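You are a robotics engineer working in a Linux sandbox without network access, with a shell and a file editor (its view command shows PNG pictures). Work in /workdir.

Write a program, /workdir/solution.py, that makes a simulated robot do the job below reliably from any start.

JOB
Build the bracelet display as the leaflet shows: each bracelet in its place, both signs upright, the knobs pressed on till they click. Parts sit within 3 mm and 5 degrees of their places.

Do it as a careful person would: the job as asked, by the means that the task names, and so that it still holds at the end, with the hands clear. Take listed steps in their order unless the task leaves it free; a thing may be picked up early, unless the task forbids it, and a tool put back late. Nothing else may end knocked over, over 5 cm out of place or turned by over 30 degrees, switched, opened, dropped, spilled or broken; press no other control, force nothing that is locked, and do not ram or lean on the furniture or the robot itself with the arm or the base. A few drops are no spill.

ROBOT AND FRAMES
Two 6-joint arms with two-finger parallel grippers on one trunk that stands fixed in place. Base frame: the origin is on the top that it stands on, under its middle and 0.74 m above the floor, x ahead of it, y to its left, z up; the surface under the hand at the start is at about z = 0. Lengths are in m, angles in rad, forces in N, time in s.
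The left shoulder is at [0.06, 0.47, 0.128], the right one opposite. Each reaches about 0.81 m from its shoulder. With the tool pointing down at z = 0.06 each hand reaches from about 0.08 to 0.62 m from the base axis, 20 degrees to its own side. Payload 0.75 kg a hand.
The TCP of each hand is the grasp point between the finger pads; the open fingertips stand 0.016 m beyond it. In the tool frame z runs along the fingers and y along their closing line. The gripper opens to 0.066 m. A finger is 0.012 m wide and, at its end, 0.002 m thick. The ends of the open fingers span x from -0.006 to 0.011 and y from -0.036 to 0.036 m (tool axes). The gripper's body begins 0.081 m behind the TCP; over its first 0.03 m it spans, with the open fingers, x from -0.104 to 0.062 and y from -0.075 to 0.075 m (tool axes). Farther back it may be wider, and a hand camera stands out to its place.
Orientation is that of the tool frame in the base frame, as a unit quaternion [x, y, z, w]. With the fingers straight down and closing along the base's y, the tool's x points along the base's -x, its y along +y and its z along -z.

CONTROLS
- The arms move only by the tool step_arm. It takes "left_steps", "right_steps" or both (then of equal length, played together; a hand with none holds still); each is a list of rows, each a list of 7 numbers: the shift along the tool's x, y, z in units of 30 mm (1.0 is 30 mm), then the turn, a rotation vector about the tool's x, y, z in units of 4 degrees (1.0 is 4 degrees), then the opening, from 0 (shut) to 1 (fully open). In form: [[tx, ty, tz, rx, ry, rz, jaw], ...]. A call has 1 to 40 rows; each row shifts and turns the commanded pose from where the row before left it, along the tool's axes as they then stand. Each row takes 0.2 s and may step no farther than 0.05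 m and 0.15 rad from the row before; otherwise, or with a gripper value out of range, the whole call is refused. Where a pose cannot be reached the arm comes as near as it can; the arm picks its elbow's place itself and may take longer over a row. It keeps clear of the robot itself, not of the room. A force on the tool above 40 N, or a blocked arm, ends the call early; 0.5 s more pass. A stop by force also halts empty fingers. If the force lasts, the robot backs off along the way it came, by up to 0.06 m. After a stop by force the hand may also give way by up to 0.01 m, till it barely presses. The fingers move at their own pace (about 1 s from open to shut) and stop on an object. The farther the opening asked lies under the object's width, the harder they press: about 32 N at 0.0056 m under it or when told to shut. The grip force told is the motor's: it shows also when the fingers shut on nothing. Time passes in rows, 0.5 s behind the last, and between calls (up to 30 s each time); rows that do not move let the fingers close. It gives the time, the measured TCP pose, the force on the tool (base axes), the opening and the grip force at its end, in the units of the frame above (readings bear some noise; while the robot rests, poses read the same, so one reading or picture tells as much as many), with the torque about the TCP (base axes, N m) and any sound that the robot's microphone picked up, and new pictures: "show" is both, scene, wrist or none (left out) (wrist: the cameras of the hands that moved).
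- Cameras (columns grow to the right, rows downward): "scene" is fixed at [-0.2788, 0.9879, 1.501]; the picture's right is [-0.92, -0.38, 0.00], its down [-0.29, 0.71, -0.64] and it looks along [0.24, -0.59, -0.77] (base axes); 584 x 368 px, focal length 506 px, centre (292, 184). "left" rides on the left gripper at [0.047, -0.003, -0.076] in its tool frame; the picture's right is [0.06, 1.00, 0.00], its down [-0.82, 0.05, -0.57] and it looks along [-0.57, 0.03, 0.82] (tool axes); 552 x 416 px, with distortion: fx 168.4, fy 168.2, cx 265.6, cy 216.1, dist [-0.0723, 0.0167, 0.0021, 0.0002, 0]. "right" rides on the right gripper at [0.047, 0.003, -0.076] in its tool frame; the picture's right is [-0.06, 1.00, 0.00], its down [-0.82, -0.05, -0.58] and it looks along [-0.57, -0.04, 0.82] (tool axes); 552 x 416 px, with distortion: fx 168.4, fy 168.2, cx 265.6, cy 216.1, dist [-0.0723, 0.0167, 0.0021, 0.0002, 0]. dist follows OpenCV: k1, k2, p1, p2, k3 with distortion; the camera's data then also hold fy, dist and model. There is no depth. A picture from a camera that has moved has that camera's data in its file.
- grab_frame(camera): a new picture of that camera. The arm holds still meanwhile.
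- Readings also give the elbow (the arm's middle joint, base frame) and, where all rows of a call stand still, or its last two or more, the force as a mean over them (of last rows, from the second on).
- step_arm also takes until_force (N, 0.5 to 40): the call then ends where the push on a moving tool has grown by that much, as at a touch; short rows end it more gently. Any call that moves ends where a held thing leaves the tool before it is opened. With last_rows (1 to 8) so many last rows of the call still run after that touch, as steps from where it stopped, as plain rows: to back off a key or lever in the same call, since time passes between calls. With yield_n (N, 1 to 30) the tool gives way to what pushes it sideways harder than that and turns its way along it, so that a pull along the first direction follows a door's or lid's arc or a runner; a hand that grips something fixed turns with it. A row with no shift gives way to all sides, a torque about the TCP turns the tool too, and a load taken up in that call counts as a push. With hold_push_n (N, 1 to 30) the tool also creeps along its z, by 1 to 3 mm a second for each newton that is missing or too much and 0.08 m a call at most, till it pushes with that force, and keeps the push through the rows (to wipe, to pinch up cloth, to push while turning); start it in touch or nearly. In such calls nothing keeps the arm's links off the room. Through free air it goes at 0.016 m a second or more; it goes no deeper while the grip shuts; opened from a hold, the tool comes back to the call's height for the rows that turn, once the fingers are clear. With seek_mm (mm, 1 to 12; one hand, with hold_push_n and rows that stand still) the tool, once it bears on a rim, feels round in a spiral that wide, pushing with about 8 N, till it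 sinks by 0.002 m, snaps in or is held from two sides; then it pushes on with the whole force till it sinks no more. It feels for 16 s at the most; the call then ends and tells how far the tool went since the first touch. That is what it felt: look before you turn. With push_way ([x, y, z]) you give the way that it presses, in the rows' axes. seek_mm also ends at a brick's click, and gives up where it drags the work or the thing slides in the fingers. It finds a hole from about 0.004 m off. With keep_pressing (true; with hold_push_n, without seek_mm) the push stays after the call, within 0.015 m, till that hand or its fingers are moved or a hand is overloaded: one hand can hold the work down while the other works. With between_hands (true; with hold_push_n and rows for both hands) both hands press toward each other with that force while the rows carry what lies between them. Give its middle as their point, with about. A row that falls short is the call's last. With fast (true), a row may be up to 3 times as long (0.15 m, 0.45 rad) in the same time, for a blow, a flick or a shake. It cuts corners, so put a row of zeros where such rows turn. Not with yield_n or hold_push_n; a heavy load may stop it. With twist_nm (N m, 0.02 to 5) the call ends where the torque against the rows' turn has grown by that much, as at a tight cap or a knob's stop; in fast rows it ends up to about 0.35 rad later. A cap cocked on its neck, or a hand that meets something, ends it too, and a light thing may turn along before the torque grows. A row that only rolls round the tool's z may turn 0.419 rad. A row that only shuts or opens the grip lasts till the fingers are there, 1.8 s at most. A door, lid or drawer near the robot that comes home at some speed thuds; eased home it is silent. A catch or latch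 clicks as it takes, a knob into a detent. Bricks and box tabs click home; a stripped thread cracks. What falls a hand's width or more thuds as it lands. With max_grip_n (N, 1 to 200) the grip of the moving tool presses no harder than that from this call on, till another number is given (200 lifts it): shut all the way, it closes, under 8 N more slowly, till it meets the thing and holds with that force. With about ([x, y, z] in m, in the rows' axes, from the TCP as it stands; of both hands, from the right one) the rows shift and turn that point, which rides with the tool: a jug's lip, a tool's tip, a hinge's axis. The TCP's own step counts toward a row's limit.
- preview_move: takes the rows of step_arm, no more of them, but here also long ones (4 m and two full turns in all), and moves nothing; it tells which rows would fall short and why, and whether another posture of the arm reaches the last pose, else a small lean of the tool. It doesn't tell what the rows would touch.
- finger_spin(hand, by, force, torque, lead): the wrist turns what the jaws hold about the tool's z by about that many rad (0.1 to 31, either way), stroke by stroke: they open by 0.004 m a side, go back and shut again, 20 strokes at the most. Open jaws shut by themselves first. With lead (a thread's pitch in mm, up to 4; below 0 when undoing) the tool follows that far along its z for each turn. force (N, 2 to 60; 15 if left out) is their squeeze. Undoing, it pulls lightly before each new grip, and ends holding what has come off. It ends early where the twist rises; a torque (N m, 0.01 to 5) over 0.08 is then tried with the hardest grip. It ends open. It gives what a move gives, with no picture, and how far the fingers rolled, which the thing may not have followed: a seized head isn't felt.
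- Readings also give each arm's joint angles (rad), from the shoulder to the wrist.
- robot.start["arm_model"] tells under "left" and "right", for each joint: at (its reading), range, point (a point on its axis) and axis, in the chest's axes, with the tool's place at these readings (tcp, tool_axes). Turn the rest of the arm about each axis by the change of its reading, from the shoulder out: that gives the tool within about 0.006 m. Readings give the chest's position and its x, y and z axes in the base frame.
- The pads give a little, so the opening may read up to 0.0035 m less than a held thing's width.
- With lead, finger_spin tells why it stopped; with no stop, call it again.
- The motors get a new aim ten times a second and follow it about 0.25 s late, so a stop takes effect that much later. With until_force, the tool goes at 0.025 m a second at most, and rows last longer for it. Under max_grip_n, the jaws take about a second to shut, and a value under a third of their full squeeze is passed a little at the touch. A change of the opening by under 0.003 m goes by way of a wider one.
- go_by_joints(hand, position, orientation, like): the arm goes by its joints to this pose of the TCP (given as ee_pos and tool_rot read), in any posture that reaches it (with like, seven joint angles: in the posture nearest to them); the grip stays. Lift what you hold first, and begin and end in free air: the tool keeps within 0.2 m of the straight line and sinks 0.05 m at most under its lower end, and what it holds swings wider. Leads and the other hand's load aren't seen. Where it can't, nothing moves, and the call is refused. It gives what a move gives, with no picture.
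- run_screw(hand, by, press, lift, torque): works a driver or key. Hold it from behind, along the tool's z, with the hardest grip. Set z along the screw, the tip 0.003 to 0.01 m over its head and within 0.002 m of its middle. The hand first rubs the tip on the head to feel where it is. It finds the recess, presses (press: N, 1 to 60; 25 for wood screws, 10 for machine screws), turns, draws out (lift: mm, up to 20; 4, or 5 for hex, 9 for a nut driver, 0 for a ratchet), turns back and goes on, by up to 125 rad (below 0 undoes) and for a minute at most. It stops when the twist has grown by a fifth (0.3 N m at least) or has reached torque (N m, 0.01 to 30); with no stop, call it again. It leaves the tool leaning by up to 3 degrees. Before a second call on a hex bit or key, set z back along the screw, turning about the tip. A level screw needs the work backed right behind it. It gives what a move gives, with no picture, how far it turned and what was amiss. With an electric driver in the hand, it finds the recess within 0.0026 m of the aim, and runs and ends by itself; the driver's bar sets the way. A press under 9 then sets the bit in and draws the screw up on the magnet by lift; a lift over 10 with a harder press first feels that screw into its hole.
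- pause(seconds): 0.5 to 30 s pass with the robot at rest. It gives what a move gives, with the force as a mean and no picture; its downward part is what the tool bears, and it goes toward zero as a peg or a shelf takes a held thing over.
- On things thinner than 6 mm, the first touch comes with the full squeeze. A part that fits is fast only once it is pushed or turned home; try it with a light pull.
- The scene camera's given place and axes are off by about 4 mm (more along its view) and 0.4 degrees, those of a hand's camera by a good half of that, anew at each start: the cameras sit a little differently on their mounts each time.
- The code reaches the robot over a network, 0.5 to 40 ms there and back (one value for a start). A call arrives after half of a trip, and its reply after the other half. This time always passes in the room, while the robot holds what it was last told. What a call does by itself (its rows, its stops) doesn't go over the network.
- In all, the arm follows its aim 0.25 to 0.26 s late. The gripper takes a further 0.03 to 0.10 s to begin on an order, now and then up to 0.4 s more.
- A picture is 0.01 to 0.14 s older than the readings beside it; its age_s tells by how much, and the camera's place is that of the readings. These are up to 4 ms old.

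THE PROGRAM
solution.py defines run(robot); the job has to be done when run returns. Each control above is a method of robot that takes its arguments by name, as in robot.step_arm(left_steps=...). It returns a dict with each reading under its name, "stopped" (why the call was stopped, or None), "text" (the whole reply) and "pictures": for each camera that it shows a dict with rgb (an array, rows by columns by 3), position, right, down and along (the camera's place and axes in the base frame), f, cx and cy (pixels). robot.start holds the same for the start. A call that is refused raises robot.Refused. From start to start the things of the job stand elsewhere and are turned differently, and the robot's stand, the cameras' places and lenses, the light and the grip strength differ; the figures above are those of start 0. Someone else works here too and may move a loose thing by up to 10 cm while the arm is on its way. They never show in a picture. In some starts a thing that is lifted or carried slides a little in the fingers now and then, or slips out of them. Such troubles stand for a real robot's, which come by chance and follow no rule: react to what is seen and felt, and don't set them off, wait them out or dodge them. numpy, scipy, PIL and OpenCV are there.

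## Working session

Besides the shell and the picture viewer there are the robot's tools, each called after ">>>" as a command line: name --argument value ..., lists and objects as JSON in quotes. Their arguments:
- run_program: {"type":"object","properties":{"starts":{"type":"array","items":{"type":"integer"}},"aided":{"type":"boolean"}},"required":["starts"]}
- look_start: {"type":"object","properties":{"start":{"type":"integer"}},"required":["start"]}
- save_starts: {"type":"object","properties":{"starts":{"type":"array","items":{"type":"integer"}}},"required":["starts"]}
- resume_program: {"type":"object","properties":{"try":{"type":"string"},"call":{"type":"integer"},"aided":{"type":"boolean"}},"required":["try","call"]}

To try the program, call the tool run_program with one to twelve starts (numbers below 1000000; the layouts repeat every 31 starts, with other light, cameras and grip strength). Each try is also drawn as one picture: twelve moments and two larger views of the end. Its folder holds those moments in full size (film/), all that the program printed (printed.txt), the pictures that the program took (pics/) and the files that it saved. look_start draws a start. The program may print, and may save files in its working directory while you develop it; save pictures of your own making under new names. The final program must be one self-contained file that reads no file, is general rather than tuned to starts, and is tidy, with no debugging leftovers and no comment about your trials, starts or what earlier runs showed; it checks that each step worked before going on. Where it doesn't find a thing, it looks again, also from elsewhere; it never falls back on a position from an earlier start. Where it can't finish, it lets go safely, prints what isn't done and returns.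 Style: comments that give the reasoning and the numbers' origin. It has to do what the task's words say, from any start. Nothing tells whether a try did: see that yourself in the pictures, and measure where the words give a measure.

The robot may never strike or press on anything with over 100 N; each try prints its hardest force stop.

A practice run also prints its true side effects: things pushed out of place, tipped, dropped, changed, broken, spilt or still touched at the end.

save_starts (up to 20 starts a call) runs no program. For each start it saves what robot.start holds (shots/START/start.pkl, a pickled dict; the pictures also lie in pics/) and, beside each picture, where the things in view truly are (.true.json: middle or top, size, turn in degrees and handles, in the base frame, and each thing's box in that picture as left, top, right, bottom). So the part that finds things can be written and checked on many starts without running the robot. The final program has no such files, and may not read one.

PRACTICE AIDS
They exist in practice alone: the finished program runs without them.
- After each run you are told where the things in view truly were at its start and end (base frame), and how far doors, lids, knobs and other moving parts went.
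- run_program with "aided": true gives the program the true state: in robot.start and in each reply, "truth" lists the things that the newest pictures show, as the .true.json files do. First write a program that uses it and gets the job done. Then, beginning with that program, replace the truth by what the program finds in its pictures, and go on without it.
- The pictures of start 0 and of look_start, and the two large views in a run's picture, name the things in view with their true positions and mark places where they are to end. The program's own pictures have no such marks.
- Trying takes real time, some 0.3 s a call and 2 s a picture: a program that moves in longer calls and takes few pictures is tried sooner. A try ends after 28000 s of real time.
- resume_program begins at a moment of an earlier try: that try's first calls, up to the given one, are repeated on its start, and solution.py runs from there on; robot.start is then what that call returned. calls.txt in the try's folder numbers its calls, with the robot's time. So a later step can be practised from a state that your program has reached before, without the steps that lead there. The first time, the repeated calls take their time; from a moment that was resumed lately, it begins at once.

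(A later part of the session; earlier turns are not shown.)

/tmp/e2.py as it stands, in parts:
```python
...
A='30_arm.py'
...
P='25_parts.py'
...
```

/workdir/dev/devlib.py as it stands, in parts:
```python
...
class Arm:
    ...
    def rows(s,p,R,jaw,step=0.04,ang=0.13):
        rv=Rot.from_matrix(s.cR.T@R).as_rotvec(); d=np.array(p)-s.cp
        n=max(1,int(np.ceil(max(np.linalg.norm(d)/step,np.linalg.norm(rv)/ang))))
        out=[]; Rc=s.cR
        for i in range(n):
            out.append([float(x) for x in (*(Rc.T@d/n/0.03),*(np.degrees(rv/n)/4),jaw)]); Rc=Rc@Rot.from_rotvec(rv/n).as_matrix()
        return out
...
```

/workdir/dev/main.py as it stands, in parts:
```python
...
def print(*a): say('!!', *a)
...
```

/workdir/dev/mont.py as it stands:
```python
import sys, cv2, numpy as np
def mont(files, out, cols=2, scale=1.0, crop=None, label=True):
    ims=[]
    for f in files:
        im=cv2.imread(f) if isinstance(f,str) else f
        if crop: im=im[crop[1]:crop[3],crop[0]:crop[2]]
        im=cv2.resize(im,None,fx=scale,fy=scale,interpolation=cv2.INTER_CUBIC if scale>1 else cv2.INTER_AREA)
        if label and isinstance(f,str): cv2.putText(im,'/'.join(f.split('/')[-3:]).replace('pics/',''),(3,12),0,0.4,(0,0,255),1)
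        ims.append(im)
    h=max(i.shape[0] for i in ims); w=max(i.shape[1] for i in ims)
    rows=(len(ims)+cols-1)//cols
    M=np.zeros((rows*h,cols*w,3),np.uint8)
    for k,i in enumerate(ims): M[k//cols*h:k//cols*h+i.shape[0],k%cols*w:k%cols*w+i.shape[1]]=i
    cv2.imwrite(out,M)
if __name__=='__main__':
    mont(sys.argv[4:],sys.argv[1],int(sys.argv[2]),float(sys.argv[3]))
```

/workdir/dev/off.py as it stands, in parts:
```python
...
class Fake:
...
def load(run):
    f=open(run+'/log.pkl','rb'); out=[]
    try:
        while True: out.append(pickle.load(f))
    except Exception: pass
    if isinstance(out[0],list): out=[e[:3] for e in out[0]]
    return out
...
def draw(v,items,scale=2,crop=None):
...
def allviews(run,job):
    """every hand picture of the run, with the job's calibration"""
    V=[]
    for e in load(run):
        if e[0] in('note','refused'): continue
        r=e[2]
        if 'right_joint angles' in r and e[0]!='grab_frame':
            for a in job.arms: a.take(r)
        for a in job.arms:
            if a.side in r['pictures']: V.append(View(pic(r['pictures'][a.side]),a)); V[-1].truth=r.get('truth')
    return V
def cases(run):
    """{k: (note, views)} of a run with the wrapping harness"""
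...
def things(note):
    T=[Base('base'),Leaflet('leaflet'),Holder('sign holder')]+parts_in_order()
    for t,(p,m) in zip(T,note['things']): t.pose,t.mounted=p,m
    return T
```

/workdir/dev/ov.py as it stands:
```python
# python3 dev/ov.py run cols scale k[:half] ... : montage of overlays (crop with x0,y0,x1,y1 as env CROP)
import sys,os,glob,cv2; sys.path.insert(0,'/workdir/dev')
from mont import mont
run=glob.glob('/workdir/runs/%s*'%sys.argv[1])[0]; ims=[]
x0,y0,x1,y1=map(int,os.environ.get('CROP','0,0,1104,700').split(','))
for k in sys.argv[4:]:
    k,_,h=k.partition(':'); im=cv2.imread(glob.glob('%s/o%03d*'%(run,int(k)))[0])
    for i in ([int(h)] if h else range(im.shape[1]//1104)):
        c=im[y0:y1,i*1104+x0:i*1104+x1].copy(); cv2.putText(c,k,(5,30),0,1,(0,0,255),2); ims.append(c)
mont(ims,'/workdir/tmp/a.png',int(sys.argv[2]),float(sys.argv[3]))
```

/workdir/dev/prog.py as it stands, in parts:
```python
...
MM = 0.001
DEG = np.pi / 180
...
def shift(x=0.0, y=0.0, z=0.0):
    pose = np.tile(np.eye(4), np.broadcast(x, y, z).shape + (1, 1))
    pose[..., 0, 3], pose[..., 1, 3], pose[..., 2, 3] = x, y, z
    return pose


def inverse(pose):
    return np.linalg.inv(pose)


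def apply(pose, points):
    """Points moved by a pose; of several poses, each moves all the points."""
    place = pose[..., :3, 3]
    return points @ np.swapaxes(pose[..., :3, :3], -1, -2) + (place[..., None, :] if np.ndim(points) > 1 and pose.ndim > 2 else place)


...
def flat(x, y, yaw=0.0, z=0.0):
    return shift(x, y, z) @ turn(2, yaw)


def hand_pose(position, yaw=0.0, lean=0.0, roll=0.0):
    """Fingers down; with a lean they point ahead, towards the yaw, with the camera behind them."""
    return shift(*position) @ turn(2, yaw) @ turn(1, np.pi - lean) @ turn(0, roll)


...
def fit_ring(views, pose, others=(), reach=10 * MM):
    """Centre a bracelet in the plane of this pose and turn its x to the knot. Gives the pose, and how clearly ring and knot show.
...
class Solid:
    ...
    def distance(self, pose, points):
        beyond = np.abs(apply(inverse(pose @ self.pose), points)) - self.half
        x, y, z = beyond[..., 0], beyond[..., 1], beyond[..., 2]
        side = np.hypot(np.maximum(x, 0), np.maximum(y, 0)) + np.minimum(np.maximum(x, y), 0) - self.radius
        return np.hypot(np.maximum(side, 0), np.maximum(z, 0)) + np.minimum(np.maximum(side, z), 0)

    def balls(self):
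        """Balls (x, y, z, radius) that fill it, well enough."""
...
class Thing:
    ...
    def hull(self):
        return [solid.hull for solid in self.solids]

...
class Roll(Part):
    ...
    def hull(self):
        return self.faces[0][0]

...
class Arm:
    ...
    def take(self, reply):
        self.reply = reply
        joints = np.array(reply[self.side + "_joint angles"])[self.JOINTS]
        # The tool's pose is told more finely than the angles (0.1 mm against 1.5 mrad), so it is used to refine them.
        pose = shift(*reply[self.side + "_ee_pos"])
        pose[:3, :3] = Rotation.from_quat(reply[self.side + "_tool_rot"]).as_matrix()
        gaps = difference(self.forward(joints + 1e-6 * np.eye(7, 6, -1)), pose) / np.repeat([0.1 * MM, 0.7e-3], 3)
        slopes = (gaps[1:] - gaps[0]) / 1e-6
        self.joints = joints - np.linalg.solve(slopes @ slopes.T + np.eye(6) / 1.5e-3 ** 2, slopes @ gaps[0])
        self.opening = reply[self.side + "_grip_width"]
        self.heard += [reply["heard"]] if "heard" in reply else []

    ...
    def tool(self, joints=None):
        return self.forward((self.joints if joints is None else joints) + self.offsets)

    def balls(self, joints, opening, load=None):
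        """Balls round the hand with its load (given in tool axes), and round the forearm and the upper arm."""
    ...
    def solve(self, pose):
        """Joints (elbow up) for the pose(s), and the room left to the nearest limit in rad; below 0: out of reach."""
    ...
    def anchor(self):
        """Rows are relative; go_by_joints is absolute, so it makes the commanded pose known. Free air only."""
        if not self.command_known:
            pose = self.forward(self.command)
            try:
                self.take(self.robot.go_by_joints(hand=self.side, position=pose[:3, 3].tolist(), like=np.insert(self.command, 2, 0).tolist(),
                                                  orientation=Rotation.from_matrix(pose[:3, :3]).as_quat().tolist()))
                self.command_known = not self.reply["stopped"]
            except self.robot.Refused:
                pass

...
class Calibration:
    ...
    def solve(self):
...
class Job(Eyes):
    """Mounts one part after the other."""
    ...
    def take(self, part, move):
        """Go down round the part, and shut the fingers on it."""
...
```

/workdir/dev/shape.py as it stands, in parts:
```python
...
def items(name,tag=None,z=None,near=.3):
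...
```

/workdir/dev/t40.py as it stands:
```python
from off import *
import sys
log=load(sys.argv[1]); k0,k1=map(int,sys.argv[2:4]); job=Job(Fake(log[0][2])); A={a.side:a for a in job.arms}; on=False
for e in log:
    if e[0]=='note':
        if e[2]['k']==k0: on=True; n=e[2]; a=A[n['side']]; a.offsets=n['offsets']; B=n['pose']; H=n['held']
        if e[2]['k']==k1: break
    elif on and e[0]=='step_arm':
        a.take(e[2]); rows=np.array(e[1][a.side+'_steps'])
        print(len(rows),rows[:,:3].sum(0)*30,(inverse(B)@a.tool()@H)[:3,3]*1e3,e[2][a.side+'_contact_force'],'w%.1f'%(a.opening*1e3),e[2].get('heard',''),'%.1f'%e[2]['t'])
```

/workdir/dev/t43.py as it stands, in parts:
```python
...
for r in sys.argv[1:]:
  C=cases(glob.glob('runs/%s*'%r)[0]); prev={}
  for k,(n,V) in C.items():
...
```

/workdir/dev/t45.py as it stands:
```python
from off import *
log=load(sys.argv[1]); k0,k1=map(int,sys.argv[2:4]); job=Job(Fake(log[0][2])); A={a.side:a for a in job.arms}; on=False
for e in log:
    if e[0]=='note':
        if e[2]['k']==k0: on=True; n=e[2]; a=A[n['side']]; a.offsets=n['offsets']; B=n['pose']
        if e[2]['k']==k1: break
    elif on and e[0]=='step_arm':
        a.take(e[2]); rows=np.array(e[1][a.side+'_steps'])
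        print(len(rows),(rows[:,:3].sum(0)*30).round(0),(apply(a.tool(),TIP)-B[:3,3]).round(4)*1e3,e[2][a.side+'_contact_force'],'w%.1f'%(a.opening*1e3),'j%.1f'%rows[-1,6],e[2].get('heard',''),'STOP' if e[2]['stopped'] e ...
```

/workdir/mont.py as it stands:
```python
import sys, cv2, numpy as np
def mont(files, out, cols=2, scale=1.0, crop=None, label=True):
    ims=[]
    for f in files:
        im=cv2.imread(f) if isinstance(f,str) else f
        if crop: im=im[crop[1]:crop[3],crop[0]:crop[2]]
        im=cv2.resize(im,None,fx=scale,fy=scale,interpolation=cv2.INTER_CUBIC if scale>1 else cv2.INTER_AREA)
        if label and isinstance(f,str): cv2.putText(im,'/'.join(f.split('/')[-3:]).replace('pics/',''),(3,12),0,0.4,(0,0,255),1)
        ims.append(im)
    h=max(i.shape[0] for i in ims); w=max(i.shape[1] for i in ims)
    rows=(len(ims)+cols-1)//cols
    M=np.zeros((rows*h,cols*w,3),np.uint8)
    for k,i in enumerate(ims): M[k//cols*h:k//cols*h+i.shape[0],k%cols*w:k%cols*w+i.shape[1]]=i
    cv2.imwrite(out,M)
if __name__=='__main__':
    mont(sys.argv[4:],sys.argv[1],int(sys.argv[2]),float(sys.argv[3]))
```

```bash
cd /workdir && cat > dev/t46.py <<'E'
from off import *
log=load(sys.argv[1]); job=Job(Fake(log[0][2])); A={a.side:a for a in job.arms}; prev=None
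for e in log:
    if e[0]=='note': n=e[2]; a=A[n['side']]; a.offsets=n['offsets']
    elif e[0]=='step_arm':
        if e[2]['stopped']:
            a.take(prev); T=things(n); tool=a.tool()
            for t in T:
                if t.pose is None or np.linalg.norm(t.pose[:2,3]-tool[:2,3])>.2: continue
                hand=a.balls(a.joints,a.opening)[0]
                d=np.min([s.distance(t.pose,hand[:,:3])-hand[:,3] for s in t.solids],0)
                print(t.name,t.pose[:3,3]*1e3,'gap %.1f ball %d'%(d.min()*1e3,d.argmin()))
                if 'header' in t.name: print(apply(inverse(tool)@t.pose,np.array([[x,0,.05] for x in(-.035,0,.035)]))*1e3)
                if 'purple' in t.name: print('knot',apply(inverse(tool)@t.pose,np.array([.033,0,.009]))*1e3)
            print(prev['right_contact_force'],prev['right_ft_torque'],tool[:3,:3].T@prev['right_contact_force'],tool[:3,:3].T@prev['right_ft_torque'])
        prev=e[2]
E
python3 dev/t46.py runs/022_start3;  CROP=0,0,1104,832 python3 dev/ov.py 022_start3 3 .4 18 20 22
```

```text
sign holder [ 213.19 -413.57   -0.94] gap 23.6 ball 8
purple bracelet [ 334.21 -436.64    0.  ] gap -4.5 ball 6
knot [ 12.44 -31.03  15.95]
grey bracelet [ 213.2 -287.6    0. ] gap 74.6 ball 22
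price sign [ 185.78 -425.58    9.27] gap 59.5 ball 11
header sign [ 240.73 -401.49    8.84] gap 8.5 ball 11
[[ 83.41 -18.76 -72.49]
 [ 55.69 -35.88 -59.68]
 [ 27.98 -52.99 -46.88]]
[4.4, 1.6, 31.4] [-0.61, 2.03, -0.13] [-15.69   4.35 -27.25] [ 1.61  1.25 -0.6 ]
sign holder [ 213.19 -413.57   -0.94] gap 28.1 ball 2
purple bracelet [ 338.71 -435.38    0.  ] gap -0.8 ball 0
knot [18.27 18.49 14.47]
grey bracelet [ 213.2 -287.6    0. ] gap 108.5 ball 4
price sign [ 185.78 -425.58    9.27] gap 64.3 ball 21
header sign [ 240.73 -401.49    8.84] gap 11.9 ball 5
[[ 24.   119.82 -42.04]
 [ 28.46  85.21 -44.79]
 [ 32.91  50.61 -47.53]]
[-3.2, -1.4, 31.1] [0.96, 1.94, -0.11] [-10.45   0.97 -29.48] [-1.61  1.13  0.92]
```

View /workdir/tmp/a.png

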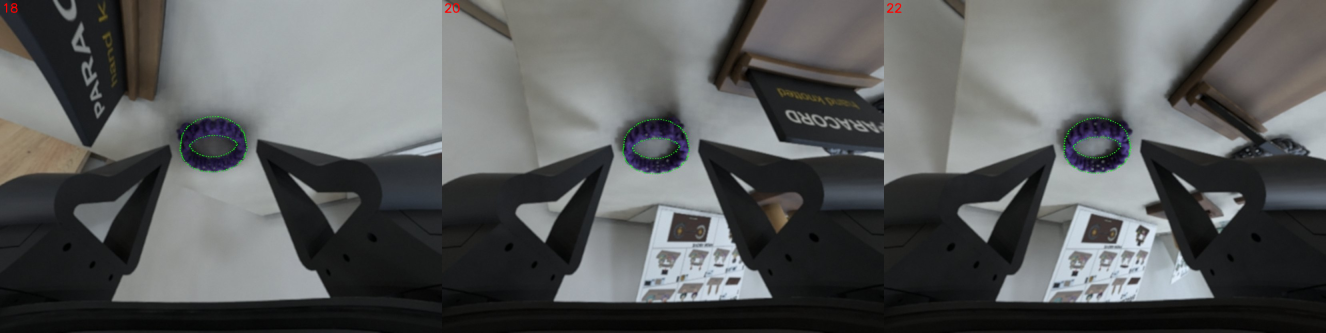

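```bash
cd /workdir && cat > dev/t47.py <<'E'
from off import *
ims=[]
for spec in sys.argv[3:]:
    run,ks=spec.split(':'); C=cases(glob.glob('runs/%s*'%run)[0])
    for k in ks.split(','):
        n,V=C[int(k)]; T=things(n); t=[x for x in T if x.name==n['thing']][0]
        for v in V:
            im=draw(v,[(t.faces,n['pose'])],int(sys.argv[2]),(130,130) if isinstance(t,(Bracelet,Sign)) else (80,80)); im=cv2.resize(im,(300,300),interpolation=cv2.INTER_AREA); cv2.putText(im,k,(5,20),0,.6,(0,0,255),2); ims.append(im)
mont(ims,'tmp/a.png',int(sys.argv[1]),1)
E
python3 dev/t47.py 5 3 022_start0:70,72,74,76 022_start3:74,76,78,80
```

```text
(no output)
```

View /workdir/tmp/a.png

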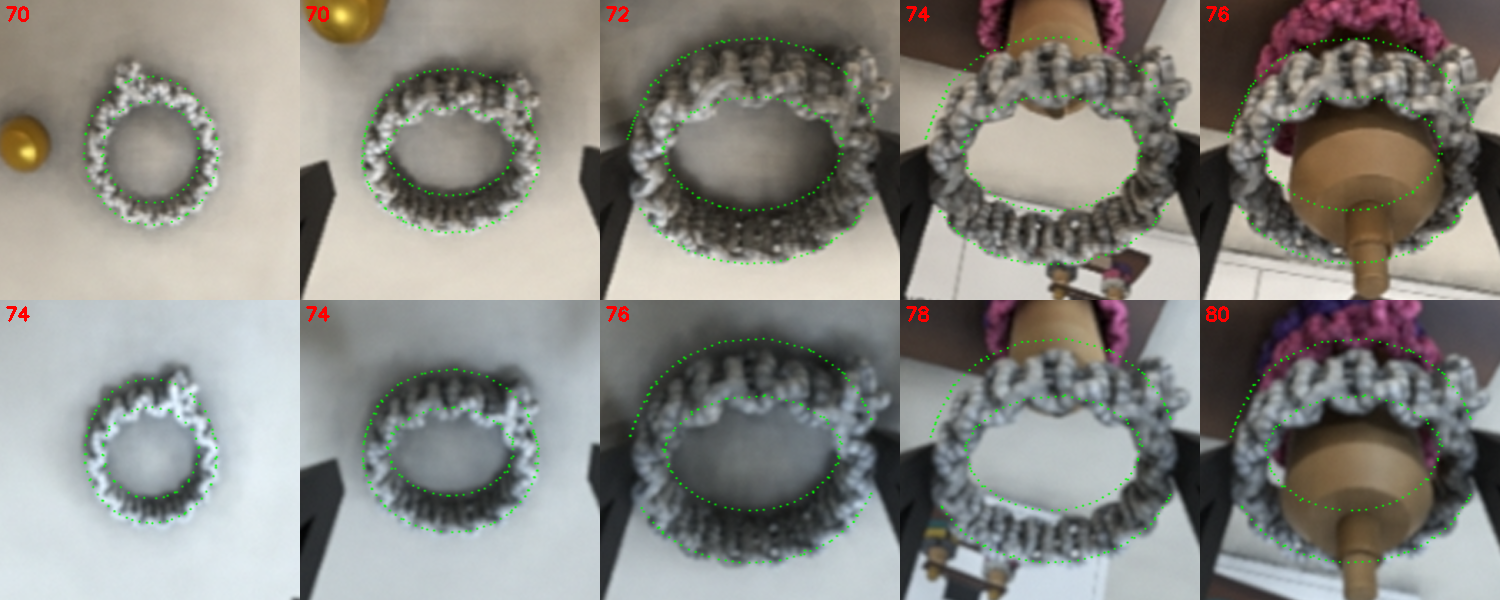

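```bash
cd /workdir && cat >> dev/off.py <<'E'
def truerr(view,T,thing,pose):
    """truth - mine (mm), through the base"""
    b=[x for x in view.truth if x['name']=='display base']; ts=[x for x in view.truth if x['name']==thing.name]
    if not b or not ts: return np.full(3,np.nan)
    b=b[0]; M=T[0].pose@inverse(flat(b['centre'][0],b['centre'][1],(b['yaw']+90)*DEG))
    h=np.vstack(thing.hull()); c=apply(pose,(h.min(0)+h.max(0))/2)
    return min((apply(M,np.array(x['centre']))-c for x in ts),key=np.linalg.norm)*1e3
E
cat > dev/t48.py <<'E'
from off import *
np.set_printoptions(precision=1)
for run in sys.argv[1:]:
    C=cases(run); line=''; prev=None
    for k,(n,V) in C.items():
        if n['what']=='held' and 'bracelet' in n['thing']:
            T=things(n); t=[x for x in T if x.name==n['thing']][0]; v=V[0]; others=[x for x in T if x.pose is not None and x is not t]
            p,c,l=fit_ring([v],n['pose'],others,5*MM); d=v.tool[:3,:3].T@(p-n['pose'])[:3,3]*1e3
            e=v.tool[:3,:3].T@truerr(v,T,t,n['pose']); lean=np.arctan2(v.tool[2,0],-v.tool[2,2])
            f=lambda d:np.array([d[0]*np.cos(lean)+d[2]*np.sin(lean),d[1]])
            near=np.linalg.norm((n['pose']-T[0].pose)[:2,3])<.08 and n['pose'][2,3]>.015
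            if prev!=k-1 and not (prev==k-2 and C[k-1][0]['what']=='base' and near): line+='\n%s l%.0f:'%(t.name[:4],lean/DEG)
            prev=k; line+=' #%d z%.0f %s c%.2f'%(k,n['pose'][2,3]*1e3,f(d),c)+(' T%s'%f(e) if near else '')+';'
    print(line)
E
python3 dev/t48.py runs/022_start0 runs/022_start3 | sed 's/  */ /g; s/\[ /[/g; s/ \]/]/g'
```

```text
purp l-24: #19 z0 [2.2 -0.2] c0.96; #20 z39 [2. -0.2] c0.95; #21 z137 [1. -0.6] c0.97 T[-0.5 1.]; #23 z37 [2. 0.] c0.96 T[-0.2 -0.];
purp l-36: #29 z23 [0.8 -0.] c0.98 T[-1.8 -0.4];
teal l0: #34 z0 [0.3 0.3] c0.95; #35 z39 [-0.1 0.1] c0.95; #36 z20 [-0.4 0.1] c0.95;
teal l-24: #39 z1 [1.6 0.1] c0.98; #40 z41 [0.8 0.] c0.97; #41 z141 [1.1 0.] c0.94 T[0.4 -2.5]; #43 z36 [1.1 0.3] c0.98 T[-1.7 -0.5];
pink l12: #48 z-0 [-0.6 -0.3] c0.96; #49 z40 [-0.6 0.] c0.96; #50 z131 [0.4 -0.1] c0.95 T[-1. -0.4]; #52 z53 [-0.3 -0.8] c0.96 T[-1. -0.4];
yell l-12: #57 z0 [-0.3 0.3] c0.96; #58 z42 [-0.4 -0.1] c0.97; #59 z21 [-0. 0.3] c0.95;
yell l0: #62 z-0 [0.4 -0.1] c0.94; #63 z33 [0.1 -0.4] c0.91; #64 z145 [0.3 -0.] c0.94 T[-2. -3.1]; #66 z55 [-0.6 -0.3] c0.95 T[-1.2 0.];
whit l-12: #72 z0 [1.1 0.6] c0.84; #73 z39 [-0.1 0.1] c0.95; #74 z139 [-2.8 -0.6] c0.85 T[-2.8 -0.6]; #76 z72 [-1.4 0.9] c0.82 T[-2.7 -1.6];
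whit l-12: #86 z60 [1.9 0.5] c0.87 T[5.2 -1.];
whit l24: #92 z61 [-0.1 -0.3] c0.88 T[0.4 -0.7]; #93 z140 [1.2 -0.] c0.92 T[-0.2 2.9];
whit l24: #99 z64 [0.4 1.3] c0.88 T[0.3 0.5]; #100 z140 [0.1 -0.1] c0.91 T[-0.4 0.7];
whit l-24: #104 z60 [2.9 0.3] c0.72 T[-0. -0.5];
grey l0: #109 z0 [0.1 0.4] c0.96; #110 z42 [-0.4 -0.1] c0.96; #111 z139 [-1.1 0.] c0.84 T[-0.5 -2.5]; #113 z73 [-1. -0.1] c0.90 T[-1.7 -0.1];

purp l-24: #23 z1 [1. 0.4] c0.92; #24 z40 [1. 0.7] c0.92; #25 z137 [1. 0.7] c0.90 T[-2.2 -0.6]; #27 z36 [0.8 1.1] c0.90 T[-1.1 0.5];
purp l-36: #33 z23 [2.9 -0.5] c0.95 T[-0.9 -0.5];
teal l-24: #38 z0 [1. -0.6] c0.94; #39 z39 [0.1 -0.5] c0.93; #40 z137 [-0.6 0.1] c0.88 T[-4.9 1.1]; #42 z38 [1.2 -0.2] c0.94 T[-3.7 0.4];
teal l-35: #48 z23 [3.1 0.3] c0.98 T[-0.7 -0.7];
pink l-12: #53 z0 [0.7 0.1] c0.94; #54 z40 [-0.1 0.1] c0.93; #55 z138 [0.8 0.3] c0.91 T[-1. 0.4]; #57 z50 [0.6 0.3] c0.93 T[-0.6 0.2];
yell l-12: #62 z0 [0. 0.] c0.92; #63 z42 [0.6 -0.] c0.95; #64 z21 [0.8 0.3] c0.95;
yell l12: #67 z0 [0. -0.3] c0.94; #68 z40 [0.4 -0.1] c0.93; #69 z135 [1.1 -0.3] c0.93 T[2.2 -1.7]; #71 z56 [1. -0.1] c0.94 T[0.2 -1.6];
whit l-12: #76 z-0 [0.3 0.3] c0.82; #77 z36 [-1.6 -0.4] c0.93; #78 z140 [-3.8 -1.] c0.85 T[-4.1 -0.]; #80 z71 [-3. 0.7] c0.81 T[-3.5 -0.3];
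whit l-12: #86 z57 [-1. -1.3] c0.85 T[-1.7 -0.1];
grey l0: #91 z0 [0.8 -0.3] c0.94; #92 z41 [0.3 -0.3] c0.96; #93 z137 [1.1 -0.8] c0.91 T[-1.7 0.5]; #95 z72 [-0.6 -0.3] c0.90 T[-0.6 0.7];
```

```bash
cd /workdir && cat > dev/t49.py <<'E'
from off import *
for run in sys.argv[1:]:
    log=load(run); prev=None; out={}
    for e in log:
        if e[0]=='step_arm':
            side='left' if 'left_steps' in e[1] else 'right'; rows=np.array(e[1][side+'_steps'])
            if prev and prev[0]==side and not rows[:,:6].any() and not prev[2]['stopped']:
                d=(np.array(e[2][side+'_ee_pos'])-prev[2][side+'_ee_pos'])*1e3
                kind='shut' if rows[-1,6]==0 else 'open' if prev[1][-1,6]==0 else 'other'
                out.setdefault(kind,[]).append('%.0f>%.1f'%(np.linalg.norm(prev[1][-1,:3])*30,np.linalg.norm(d)))
            prev=side,rows,e[2]
    for k,v in out.items(): print(k,*v)
E
python3 dev/t49.py runs/022_start0 runs/022_start3
```

```text
other 0>6.7 0>1.2 0>0.8 0>0.4 0>0.7 0>0.3 0>0.3 0>0.1 0>0.3 10>0.7 10>0.3 0>2.8 10>0.8 10>1.5 0>0.5 0>0.5 9>0.4 10>1.2 9>2.3 9>1.1 0>1.3
shut 2>0.8 5>1.6 6>1.8 16>1.3 5>0.5 1>0.7 12>0.5 3>1.7 6>1.0 1>0.5 2>1.8 2>1.7 1>2.9 29>0.7 3>1.3 5>1.3 1>0.4 3>0.4 7>1.8 0>1.1 5>0.6 7>0.3
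open 5>0.4 5>2.1 3>2.2 11>0.7 3>0.5 3>2.5 3>8.0 3>1.2 22>1.6 24>1.1 17>1.7 3>5.2 5>0.6 29>3.6 5>1.3 5>4.8 13>0.7 12>1.5 3>1.1 4>0.9 2>1.1 19>2.5
other 0>2.6 0>1.0 11>0.5 11>0.5 0>0.3 0>0.6 0>0.1 0>0.2 0>0.3 0>0.2 0>0.2 0>0.4 0>0.4 8>0.4 10>0.7 8>0.4 10>0.7 9>0.7 9>0.7 10>1.0 8>1.5 0>0.9
shut 2>0.4 8>1.9 10>2.2 1>0.2 1>0.4 0>1.3 1>0.2 16>0.7 6>0.3 0>0.5 3>1.4 1>1.0 4>0.7 20>1.1 6>0.5 9>0.6 6>1.0 1>1.1 2>0.4 5>0.5
open 4>2.7 4>0.1 3>0.5 8>0.1 3>0.2 24>0.1 31>0.4 5>2.6 3>0.2 11>0.1 3>0.4 3>0.1 11>1.6 4>2.3 3>0.4 1>1.1 24>1.1 11>0.1 5>0.5 6>0.4
```

```bash
cd /workdir && cat > dev/t50.py <<'E'
from off import *
for run in sys.argv[1:]:
    log=load(run); job=Job(Fake(log[0][2])); A={a.side:a for a in job.arms}; out=[]; ref={}
    for e in log:
        if e[0] in('step_arm','start','go_by_joints'):
            for a in A.values(): a.take(e[2])
            last=e
        if e[0] in('grab_frame','start'):
            for s,p in e[2]['pictures'].items():
                if s in A:
                    T=shift(*last[2][s+'_ee_pos']); T[:3,:3]=Rotation.from_quat(last[2][s+'_tool_rot']).as_matrix()
                    c=apply(inverse(T),np.array(p['position']))*1e3; ref.setdefault(s,c); out.append(np.linalg.norm(c-ref[s]))
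    print(np.percentile(out,[50,75,90,100]),e[2].keys() if e[0]=='grab_frame' else '')
    # the idle arm's creep
    prev=None; o=[]
    for i,e in enumerate(log):
        if e[0]=='step_arm':
            side='left' if 'left_steps' in e[1] else 'right'
            if prev and prev[0]!=side:
                later=[x[2] for x in log[i:i+8] if x[0]=='step_arm' and side+'_steps' in x[1]][:3]
                o.append(' '.join('%.1fs:%.1f'%(x['t']-prev[1]['t'],np.linalg.norm(np.subtract(x[prev[0]+'_ee_pos'],prev[1][prev[0]+'_ee_pos']))*1e3) for x in later))
            prev=side,e[2]
    print(*o,sep=' | ')
E
python3 dev/t50.py runs/022_start0; python3 dev/t45.py runs/022_start0 28 31 | head -16
```

```text
[1.18 1.56 1.78 2.23] dict_keys(['stopped', 'text', 'taken', 'truth', 'pictures'])
2.3s:0.4 5.1s:0.6 7.9s:0.7 | 2.8s:0.7 4.9s:1.0 7.5s:1.3 | 0.9s:1.3 3.7s:1.8 4.9s:2.0 | 1.0s:0.3 3.7s:0.7 7.5s:1.3 | 0.8s:0.2 5.4s:1.9 8.8s:2.1 | 0.7s:0.2 3.9s:1.4 5.9s:1.6 | 0.7s:0.7 4.5s:1.6 6.6s:1.8 | 0.7s:0.3 3.9s:1.0 8.1s:1.6 | 0.7s:0.3 5.1s:1.6 7.4s:2.3 | 1.2s:0.4 3.9s:0.9 5.4s:1.2 | 0.9s:0.3 7.5s:1.7 8.8s:1.8
17 [63.  2. 77.] [-5.3 55.  26.1] [2.3, 3.1, 4.6] w66.3 j1.0  
4 [-23.   4.  11.] [13.6 62.6 25.6] [-6.6, -11.8, 1.2] w66.3 j1.0  
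1 [-10.  -2. -14.] [14.5 62.  25.7] [4.9, 14.8, -3.2] w66.3 j1.0  
1 [ 2. -3.  0.] [14.  59.8 25.7] [3.3, 10.9, -5.2] w66.3 j1.0  
1 [ 7.  1. 14.] [15.7 59.8 25.6] [-5.5, -12.7, 1.2] w66.3 j1.0  
1 [0. 0. 0.] [15.9 60.6 26.4] [-4.7, -11.7, 0.7] w60.9 j0.0  
2 [-18.   2. -20.] [15.5 60.8 30.5] [-0.8, -1.3, -6.9] w60.9 j0.0  
1 [18.  3. 14.] [13.5 63.1 29.9] [-4.4, -13.4, 1.1] w60.9 j0.0  
1 [0. 0. 0.] [13.7 63.3 29.7] [-4.4, -12.8, -0.1] w60.9 j0.0  
1 [-0. -1.  0.] [14.  62.3 29.4] [-3.6, -13.0, 0.4] w60.9 j0.0  
1 [ 6. -4.  8.] [14.4 63.2 25.9] [-0.7, 4.5, 7.1] w60.9 j0.0  
1 [0. 0. 0.] [14.7 63.5 25.3] [-0.5, 4.6, 7.0] w66.1 j1.0  
4 [  2.   4. -35.] [-7.6 60.  31.3] [6.0, 12.8, -3.8] w66.1 j1.0  
12 [-75.   1. -91.] [ -9.5  60.5 143.2] [1.3, -1.1, -5.9] w66.1 j1.0  
19 [-21. -33.  33.] [ 33.1  60.  151.7] [-17.5, -17.0, -8.1] w66.1 j1.0  
14 [-4. 36. -8.] [  4.6  81.2 148.7] [6.1, 11.7, 6.4] w66.1 j1.0  
```

```bash
cd /workdir && cat > dev/t50.py <<'E'
from off import *
for run in sys.argv[1:]:
    log=load(run); out={}
    for e in log:
        if e[0] in('step_arm','start','go_by_joints'): last=e
        if e[0] in('grab_frame','start'):
            for s,p in e[2]['pictures'].items():
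                if s!='scene':
                    T=shift(*last[2][s+'_ee_pos']); T[:3,:3]=Rotation.from_quat(last[2][s+'_tool_rot']).as_matrix()
                    out.setdefault(s,[]).append(np.r_[apply(inverse(T),np.array(p['position']))*1e3,T[:3,:3].T@p['along']*1e3,T[:3,:3].T@p['right']*1e3]); q=p
    for s,c in out.items(): c=np.array(c); print(s,c[0],'\n',np.median(c,0),'\n',c.std(0),np.abs(c-np.median(c,0)).max(0))
    print({k:v for k,v in q.items() if k!='rgb'}); print([e[2]['text'] for e in log if e[0]=='grab_frame'][3][:300])
E
python3 dev/t50.py runs/022_start0
```

```text
right [  46.4     2.39  -75.45 -573.29  -35.07  818.54  -59.34  998.23    1.25] 
 [  47.03    2.41  -75.37 -573.99  -33.4   818.17  -58.62  998.29   -0.2 ] 
 [0.65 0.68 0.3  0.79 1.24 0.57 0.88 0.07 1.22] [1.2  1.67 0.74 2.9  3.17 2.11 2.57 0.17 2.94]
left [  45.95   -3.58  -75.67 -572.15   35.59  819.36   61.83  998.06   -0.26] 
 [  46.62   -2.62  -75.38 -573.88   35.21  818.18   61.13  998.14   -0.01] 
 [0.5  0.59 0.23 0.72 0.85 0.51 0.82 0.06 1.02] [1.32 1.12 0.45 1.74 2.6  1.19 2.47 0.18 2.63]
{'position': array([ 0.37, -0.05,  0.28]), 'right': array([ 1.  , -0.05,  0.03]), 'down': array([-0.05, -0.9 ,  0.43]), 'along': array([ 0.01, -0.43, -0.9 ]), 'f': 168.4, 'cx': 265.6, 'cy': 216.1, 'fy': 168.2, 'dist': array([-0.07,  0.02,  0.  ,  0.  ,  0.  ]), 'model': 'radial', 'age_s': 0.102}
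taken
```

```bash
cd /workdir && cat > dev/t51.py <<'E'
from off import *
np.set_printoptions(precision=5)
run=sys.argv[1]; log=load(run); job=Job(Fake(log[0][2])); A={a.side:a for a in job.arms}; D=[]; P=[]; n=0; Q=[]
for e in log:
    if e[0] in('step_arm','start','go_by_joints'):
        for a in A.values(): a.take(e[2])
        last=e
        if P and e[0]=='step_arm': pass
    if e[0]=='grab_frame':
        for s,p in e[2]['pictures'].items():
            if s!='scene':
                a=A[s]; C=shift(*p['position']); C[:3,:3]=Rotation.from_matrix(np.c_[p['right'],p['down'],p['along']]).as_matrix()
                if n<2: print(p['position'],p['right'],last[2][s+'_ee_pos'],last[2][s+'_joint angles'])
                n+=1
                if s=='right':
                    off=a.offsets; q=a.solve(C@inverse(a.given_mount))[0]; raw=np.array(last[2][s+'_joint angles'])[a.JOINTS]
                    D.append(q-a.joints); Q.append(q); P.append(a.joints)
D=np.array(D)*1e3; np.set_printoptions(precision=2); print(D.mean(0),D.std(0)); 
step=2*np.pi/4096
for X in(Q,P): print(np.abs(np.exp(2j*np.pi*np.array(X)/step).mean(0)))
print(np.histogram(D[:,0],10)); print(np.histogram(D[:,1],10))
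E
python3 dev/t51.py runs/022_start0
```

```text
[ 0.2917 -0.2881  0.3172] [0.0592 0.9983 0.0015] [0.3381, -0.2902, 0.2417] [0.572, -0.093, 0.0, 1.634, 0.002, 1.602, 0.574]
[ 0.1304 -0.2902  0.3227] [ 0.0396  0.9986 -0.0345] [0.1652, -0.2937, 0.2412] [0.932, -0.438, 0.0, 1.963, 0.106, 1.728, 0.925]
[-2.37 -0.77  1.2   1.03 -0.16 -3.95] [0.82 1.51 2.51 1.25 2.25 1.56]
[0.13 0.09 0.15 0.07 0.07 0.04]
[0.08 0.04 0.02 0.04 0.06 0.14]
(array([ 1,  2,  2,  0,  7,  7, 19, 55, 42, 15]), array([-6.21, -5.69, -5.17, -4.65, -4.14, -3.62, -3.1 , -2.58, -2.07, -1.55, -1.03]))
(array([ 4,  7,  5, 19, 29, 27, 28, 22,  6,  3]), array([-4.86, -4.09, -3.32, -2.55, -1.77, -1.  , -0.23,  0.54,  1.32,  2.09,  2.86]))
```

```bash
cd /workdir && cat > dev/t50.py <<'E'
from off import *
for run in sys.argv[1:]:
    log=load(run); X=[];Y=[]; W=[]
    for e in log:
        if e[0] in('step_arm','start','go_by_joints'): last=e
        if e[0] in('grab_frame','start'):
            for s,p in e[2]['pictures'].items():
                if s=='right':
                    T=shift(*last[2][s+'_ee_pos']); T[:3,:3]=Rotation.from_quat(last[2][s+'_tool_rot']).as_matrix()
                    X.append(np.c_[np.eye(3),T[:3,:3]]); Y.append((p['position']-T[:3,3])*1e3); W.append(T[:3,:3].T)
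    X=np.array(X);Y=np.array(Y); k=np.linalg.lstsq(X.reshape(-1,6),Y.ravel(),rcond=None)[0]; r=Y-X@k; print(k,r.std(0),np.abs(r).max(0))
E
python3 dev/t50.py runs/022_start0 runs/022_start3
```

```text
[  0.65  -0.72  -0.17  47.01   2.82 -75.57] [0.16 0.15 0.17] [0.42 0.39 0.46]
[  0.25  -0.8   -0.18  46.98   2.83 -75.63] [0.15 0.16 0.18] [0.47 0.52 0.52]
```

```bash
cd /workdir && cat > dev/t52.py <<'E'
from off import *
np.set_printoptions(precision=1)
R={'table':[],'seat':[],'held':[]}
for run in sys.argv[1:]:
    C=cases(run); ref=None
    for k,(n,V) in C.items():
        if 'bracelet' not in n['thing'] or 'white' in n['thing']: continue
        T=things(n); t=[x for x in T if x.name==n['thing']][0]; others=[x for x in T if x.pose is not None and x is not t]
        def one(v):
            p=fit_ring([v],n['pose'],others,5*MM)[0]; r=(p[:3,3]+[0,0,.009]-v.pose[:3,3]); return p[:3,3],r[:2]/-r[2]
        if n['what']=='look' and n['pose'][2,3]<.01 and len(V)==2:
            ref=one(V[0]); p,o=one(V[1]); R['table'].append(np.r_[o-ref[1],(p-ref[0])[:2]*1e3])
        elif n['what']=='last':
            p,o=one(V[0]); R['table'].append(np.r_[o-ref[1],(p-ref[0])[:2]*1e3])
        elif n['what']=='held' and np.linalg.norm((n['pose']-T[0].pose)[:2,3])<.08 and n['pose'][2,3]>.015:
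            p,o=one(V[0]); e=truerr(V[0],T,t,n['pose']); R['held'].append(np.r_[o,(p-n['pose'][:3,3])[:2]*1e3-e[:2]-o*e[2]])
for k,r in R.items():
    if not r: continue
    r=np.array(r); o=np.linalg.norm(r[:,:2],axis=1); al=(r[:,:2]*r[:,2:]).sum(1)/o; s=np.argsort(o)
    print(k,'slope',(al@o)/(o@o),' '.join('%.2f:%.1f'%x for x in zip(o[s],al[s])))
E
python3 dev/t52.py runs/022_start0 runs/022_start3
```

```text
table slope -1.6585135393651804 0.33:-0.8 0.37:0.3 0.38:-0.7 0.42:0.6 0.49:-1.0 0.52:-1.0 0.55:-1.6 0.56:-0.0 0.56:0.4 0.57:-0.7 0.59:-1.8 0.63:-1.4 0.64:-0.2 0.68:-1.6 0.68:-0.4 0.70:-0.3 0.75:-1.2 0.78:-1.4 0.85:-0.1 0.91:-1.6 0.94:-2.2 0.95:-1.1 0.97:-1.3 0.97:-1.8 1.00:-2.0 1.11:-2.3 1.14:-2.1 1.14:-2.0 1.20:-1.5 1.20:-4.0
held slope -1.1962504715827988 0.08:-0.4 0.24:-2.3 0.24:1.1 0.27:-0.3 0.42:-0.6 0.44:-2.3 0.44:-2.6 0.47:-0.3 0.50:-1.4 0.51:-0.0 0.77:-0.3 0.77:-1.8 1.13:-3.6 1.16:-1.7 1.19:-2.6 1.20:-0.4 1.21:-1.1 1.23:-2.5 1.24:-1.1 1.24:-0.2 1.83:-1.9 1.87:-1.8 1.99:-1.2
```

```bash
cd /workdir && sed -i 's/(130,130) if isinstance(t,(Bracelet,Sign))/(200,200) if isinstance(t,Sign) else (130,130) if isinstance(t,Bracelet)/' dev/t47.py && python3 dev/t47.py 5 3 022_start0:159,161,163,166 022_start3:143,153,157,160
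```

```text
(no output)
```

View /workdir/tmp/a.png

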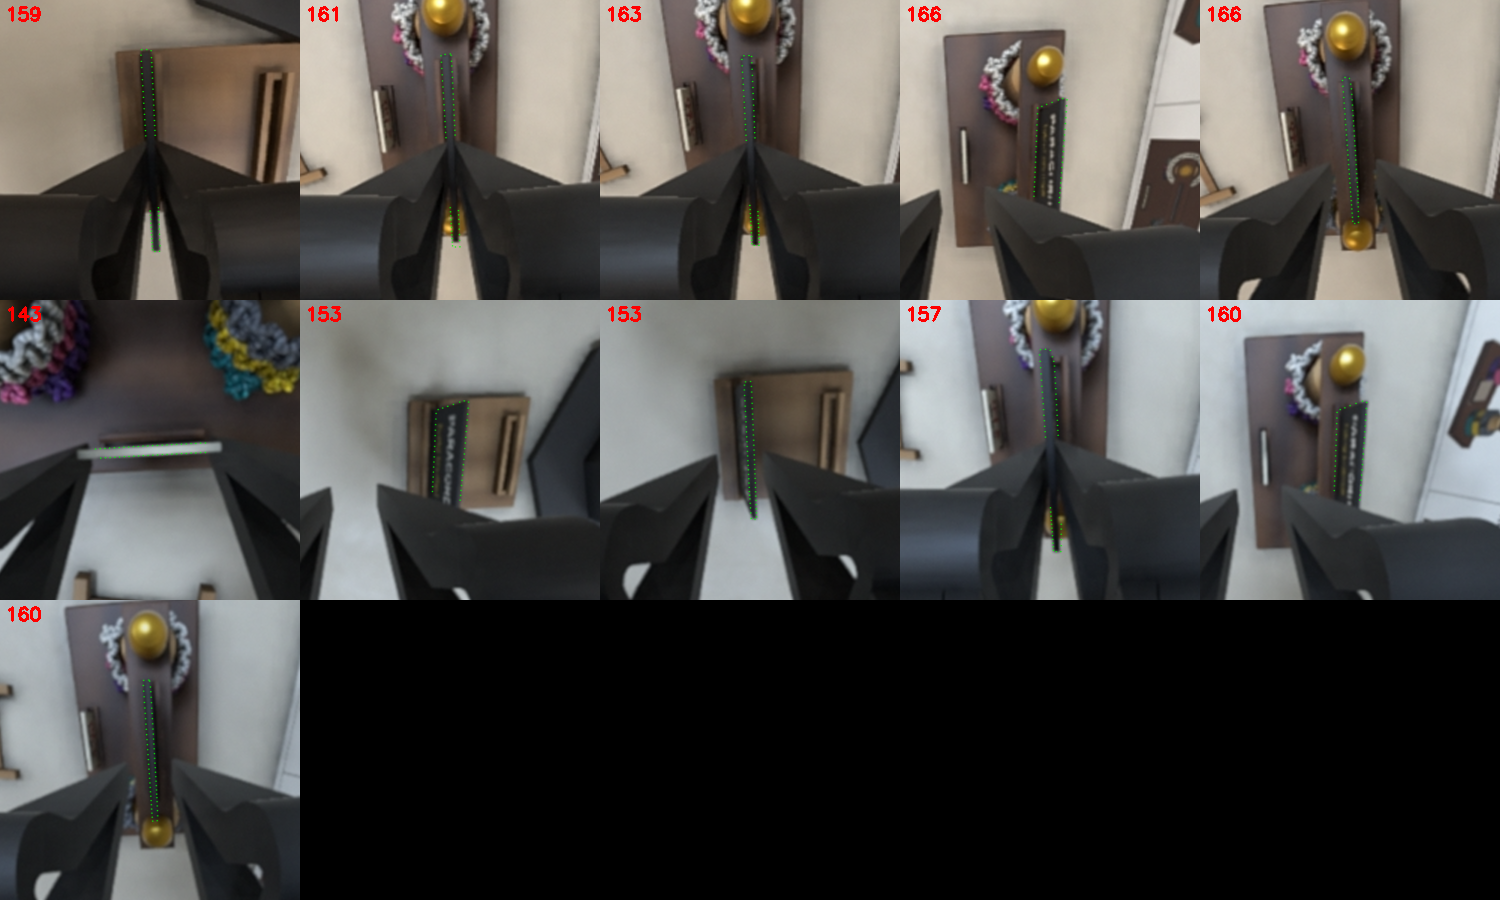

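```bash
cd /workdir && python3 dev/t47.py 5 4 022_start0:132,133,134,136,141 022_start3:108,110,112,117,119,128,129,130,132,137;  python3 dev/t40.py runs/022_start3 111 112 | head -16 | cut -c1-120
```

```text
1 [-4.52 -3.16 13.86] [ 15.11  59.92 120.49] [2.3, 0.9, 2.8] w20.7  734.8
1 [  8.29  -1.94 -18.41] [ 12.88  61.77 120.19] [3.9, 4.5, -3.0] w20.7  735.6
1 [ 5.64  2.03 -4.76] [ 14.84  63.86 123.98] [1.1, -0.5, -6.2] w20.7  736.3
1 [-6.26  2.24  1.82] [ 15.05  61.78 123.96] [8.3, 12.7, -0.7] w20.7  737.0
1 [ 1.17 -4.19  1.25] [ 13.12  62.17 123.54] [8.5, 10.6, 0.4] w20.7  737.8
1 [-7.19  4.26 15.62] [ 14.18  60.75 122.11] [-3.4, -4.2, 2.8] w20.7  738.5
1 [ 2.99 -1.87  0.29] [ 14.04  62.4  120.93] [-5.0, -6.9, -1.1] w20.7  739.2
1 [  7.26  -0.87 -18.41] [ 13.91  63.22 122.23] [3.5, 3.4, -3.8] w20.7  740.0
3 [-15.45  -0.44  27.79] [ 12.5   63.8  116.04] [0.3, -1.5, 7.5] w20.7  741.1
1 [-5.99 -0.49  6.14] [ 12.49  63.71 115.95] [4.6, 3.7, 12.7] w20.7  741.9
1 [-4.09 -0.66  4.56] [ 12.18  63.31 115.73] [-0.4, -1.2, 13.6] w20.7  742.6
1 [-4.06 -0.65  4.56] [ 12.11  63.29 115.54] [5.2, 6.5, 21.1] w20.7  743.3
1 [-4.03 -0.65  4.56] [ 11.94  62.84 115.4 ] [1.5, 2.7, 20.2] w20.7  744.1
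1 [-5.01 -0.82  5.68] [ 10.94  61.62 113.76] [3.9, 4.2, 22.4] w20.9  744.8
7 [ 39.92   4.49 -69.76] [ 13.5   62.15 136.51] [0.6, 1.0, -6.6] w20.8  746.8
3 [ 10.97  -1.56 -25.3 ] [ 13.11  60.9  165.44] [0.6, 1.8, -6.5] w20.8  747.9
```

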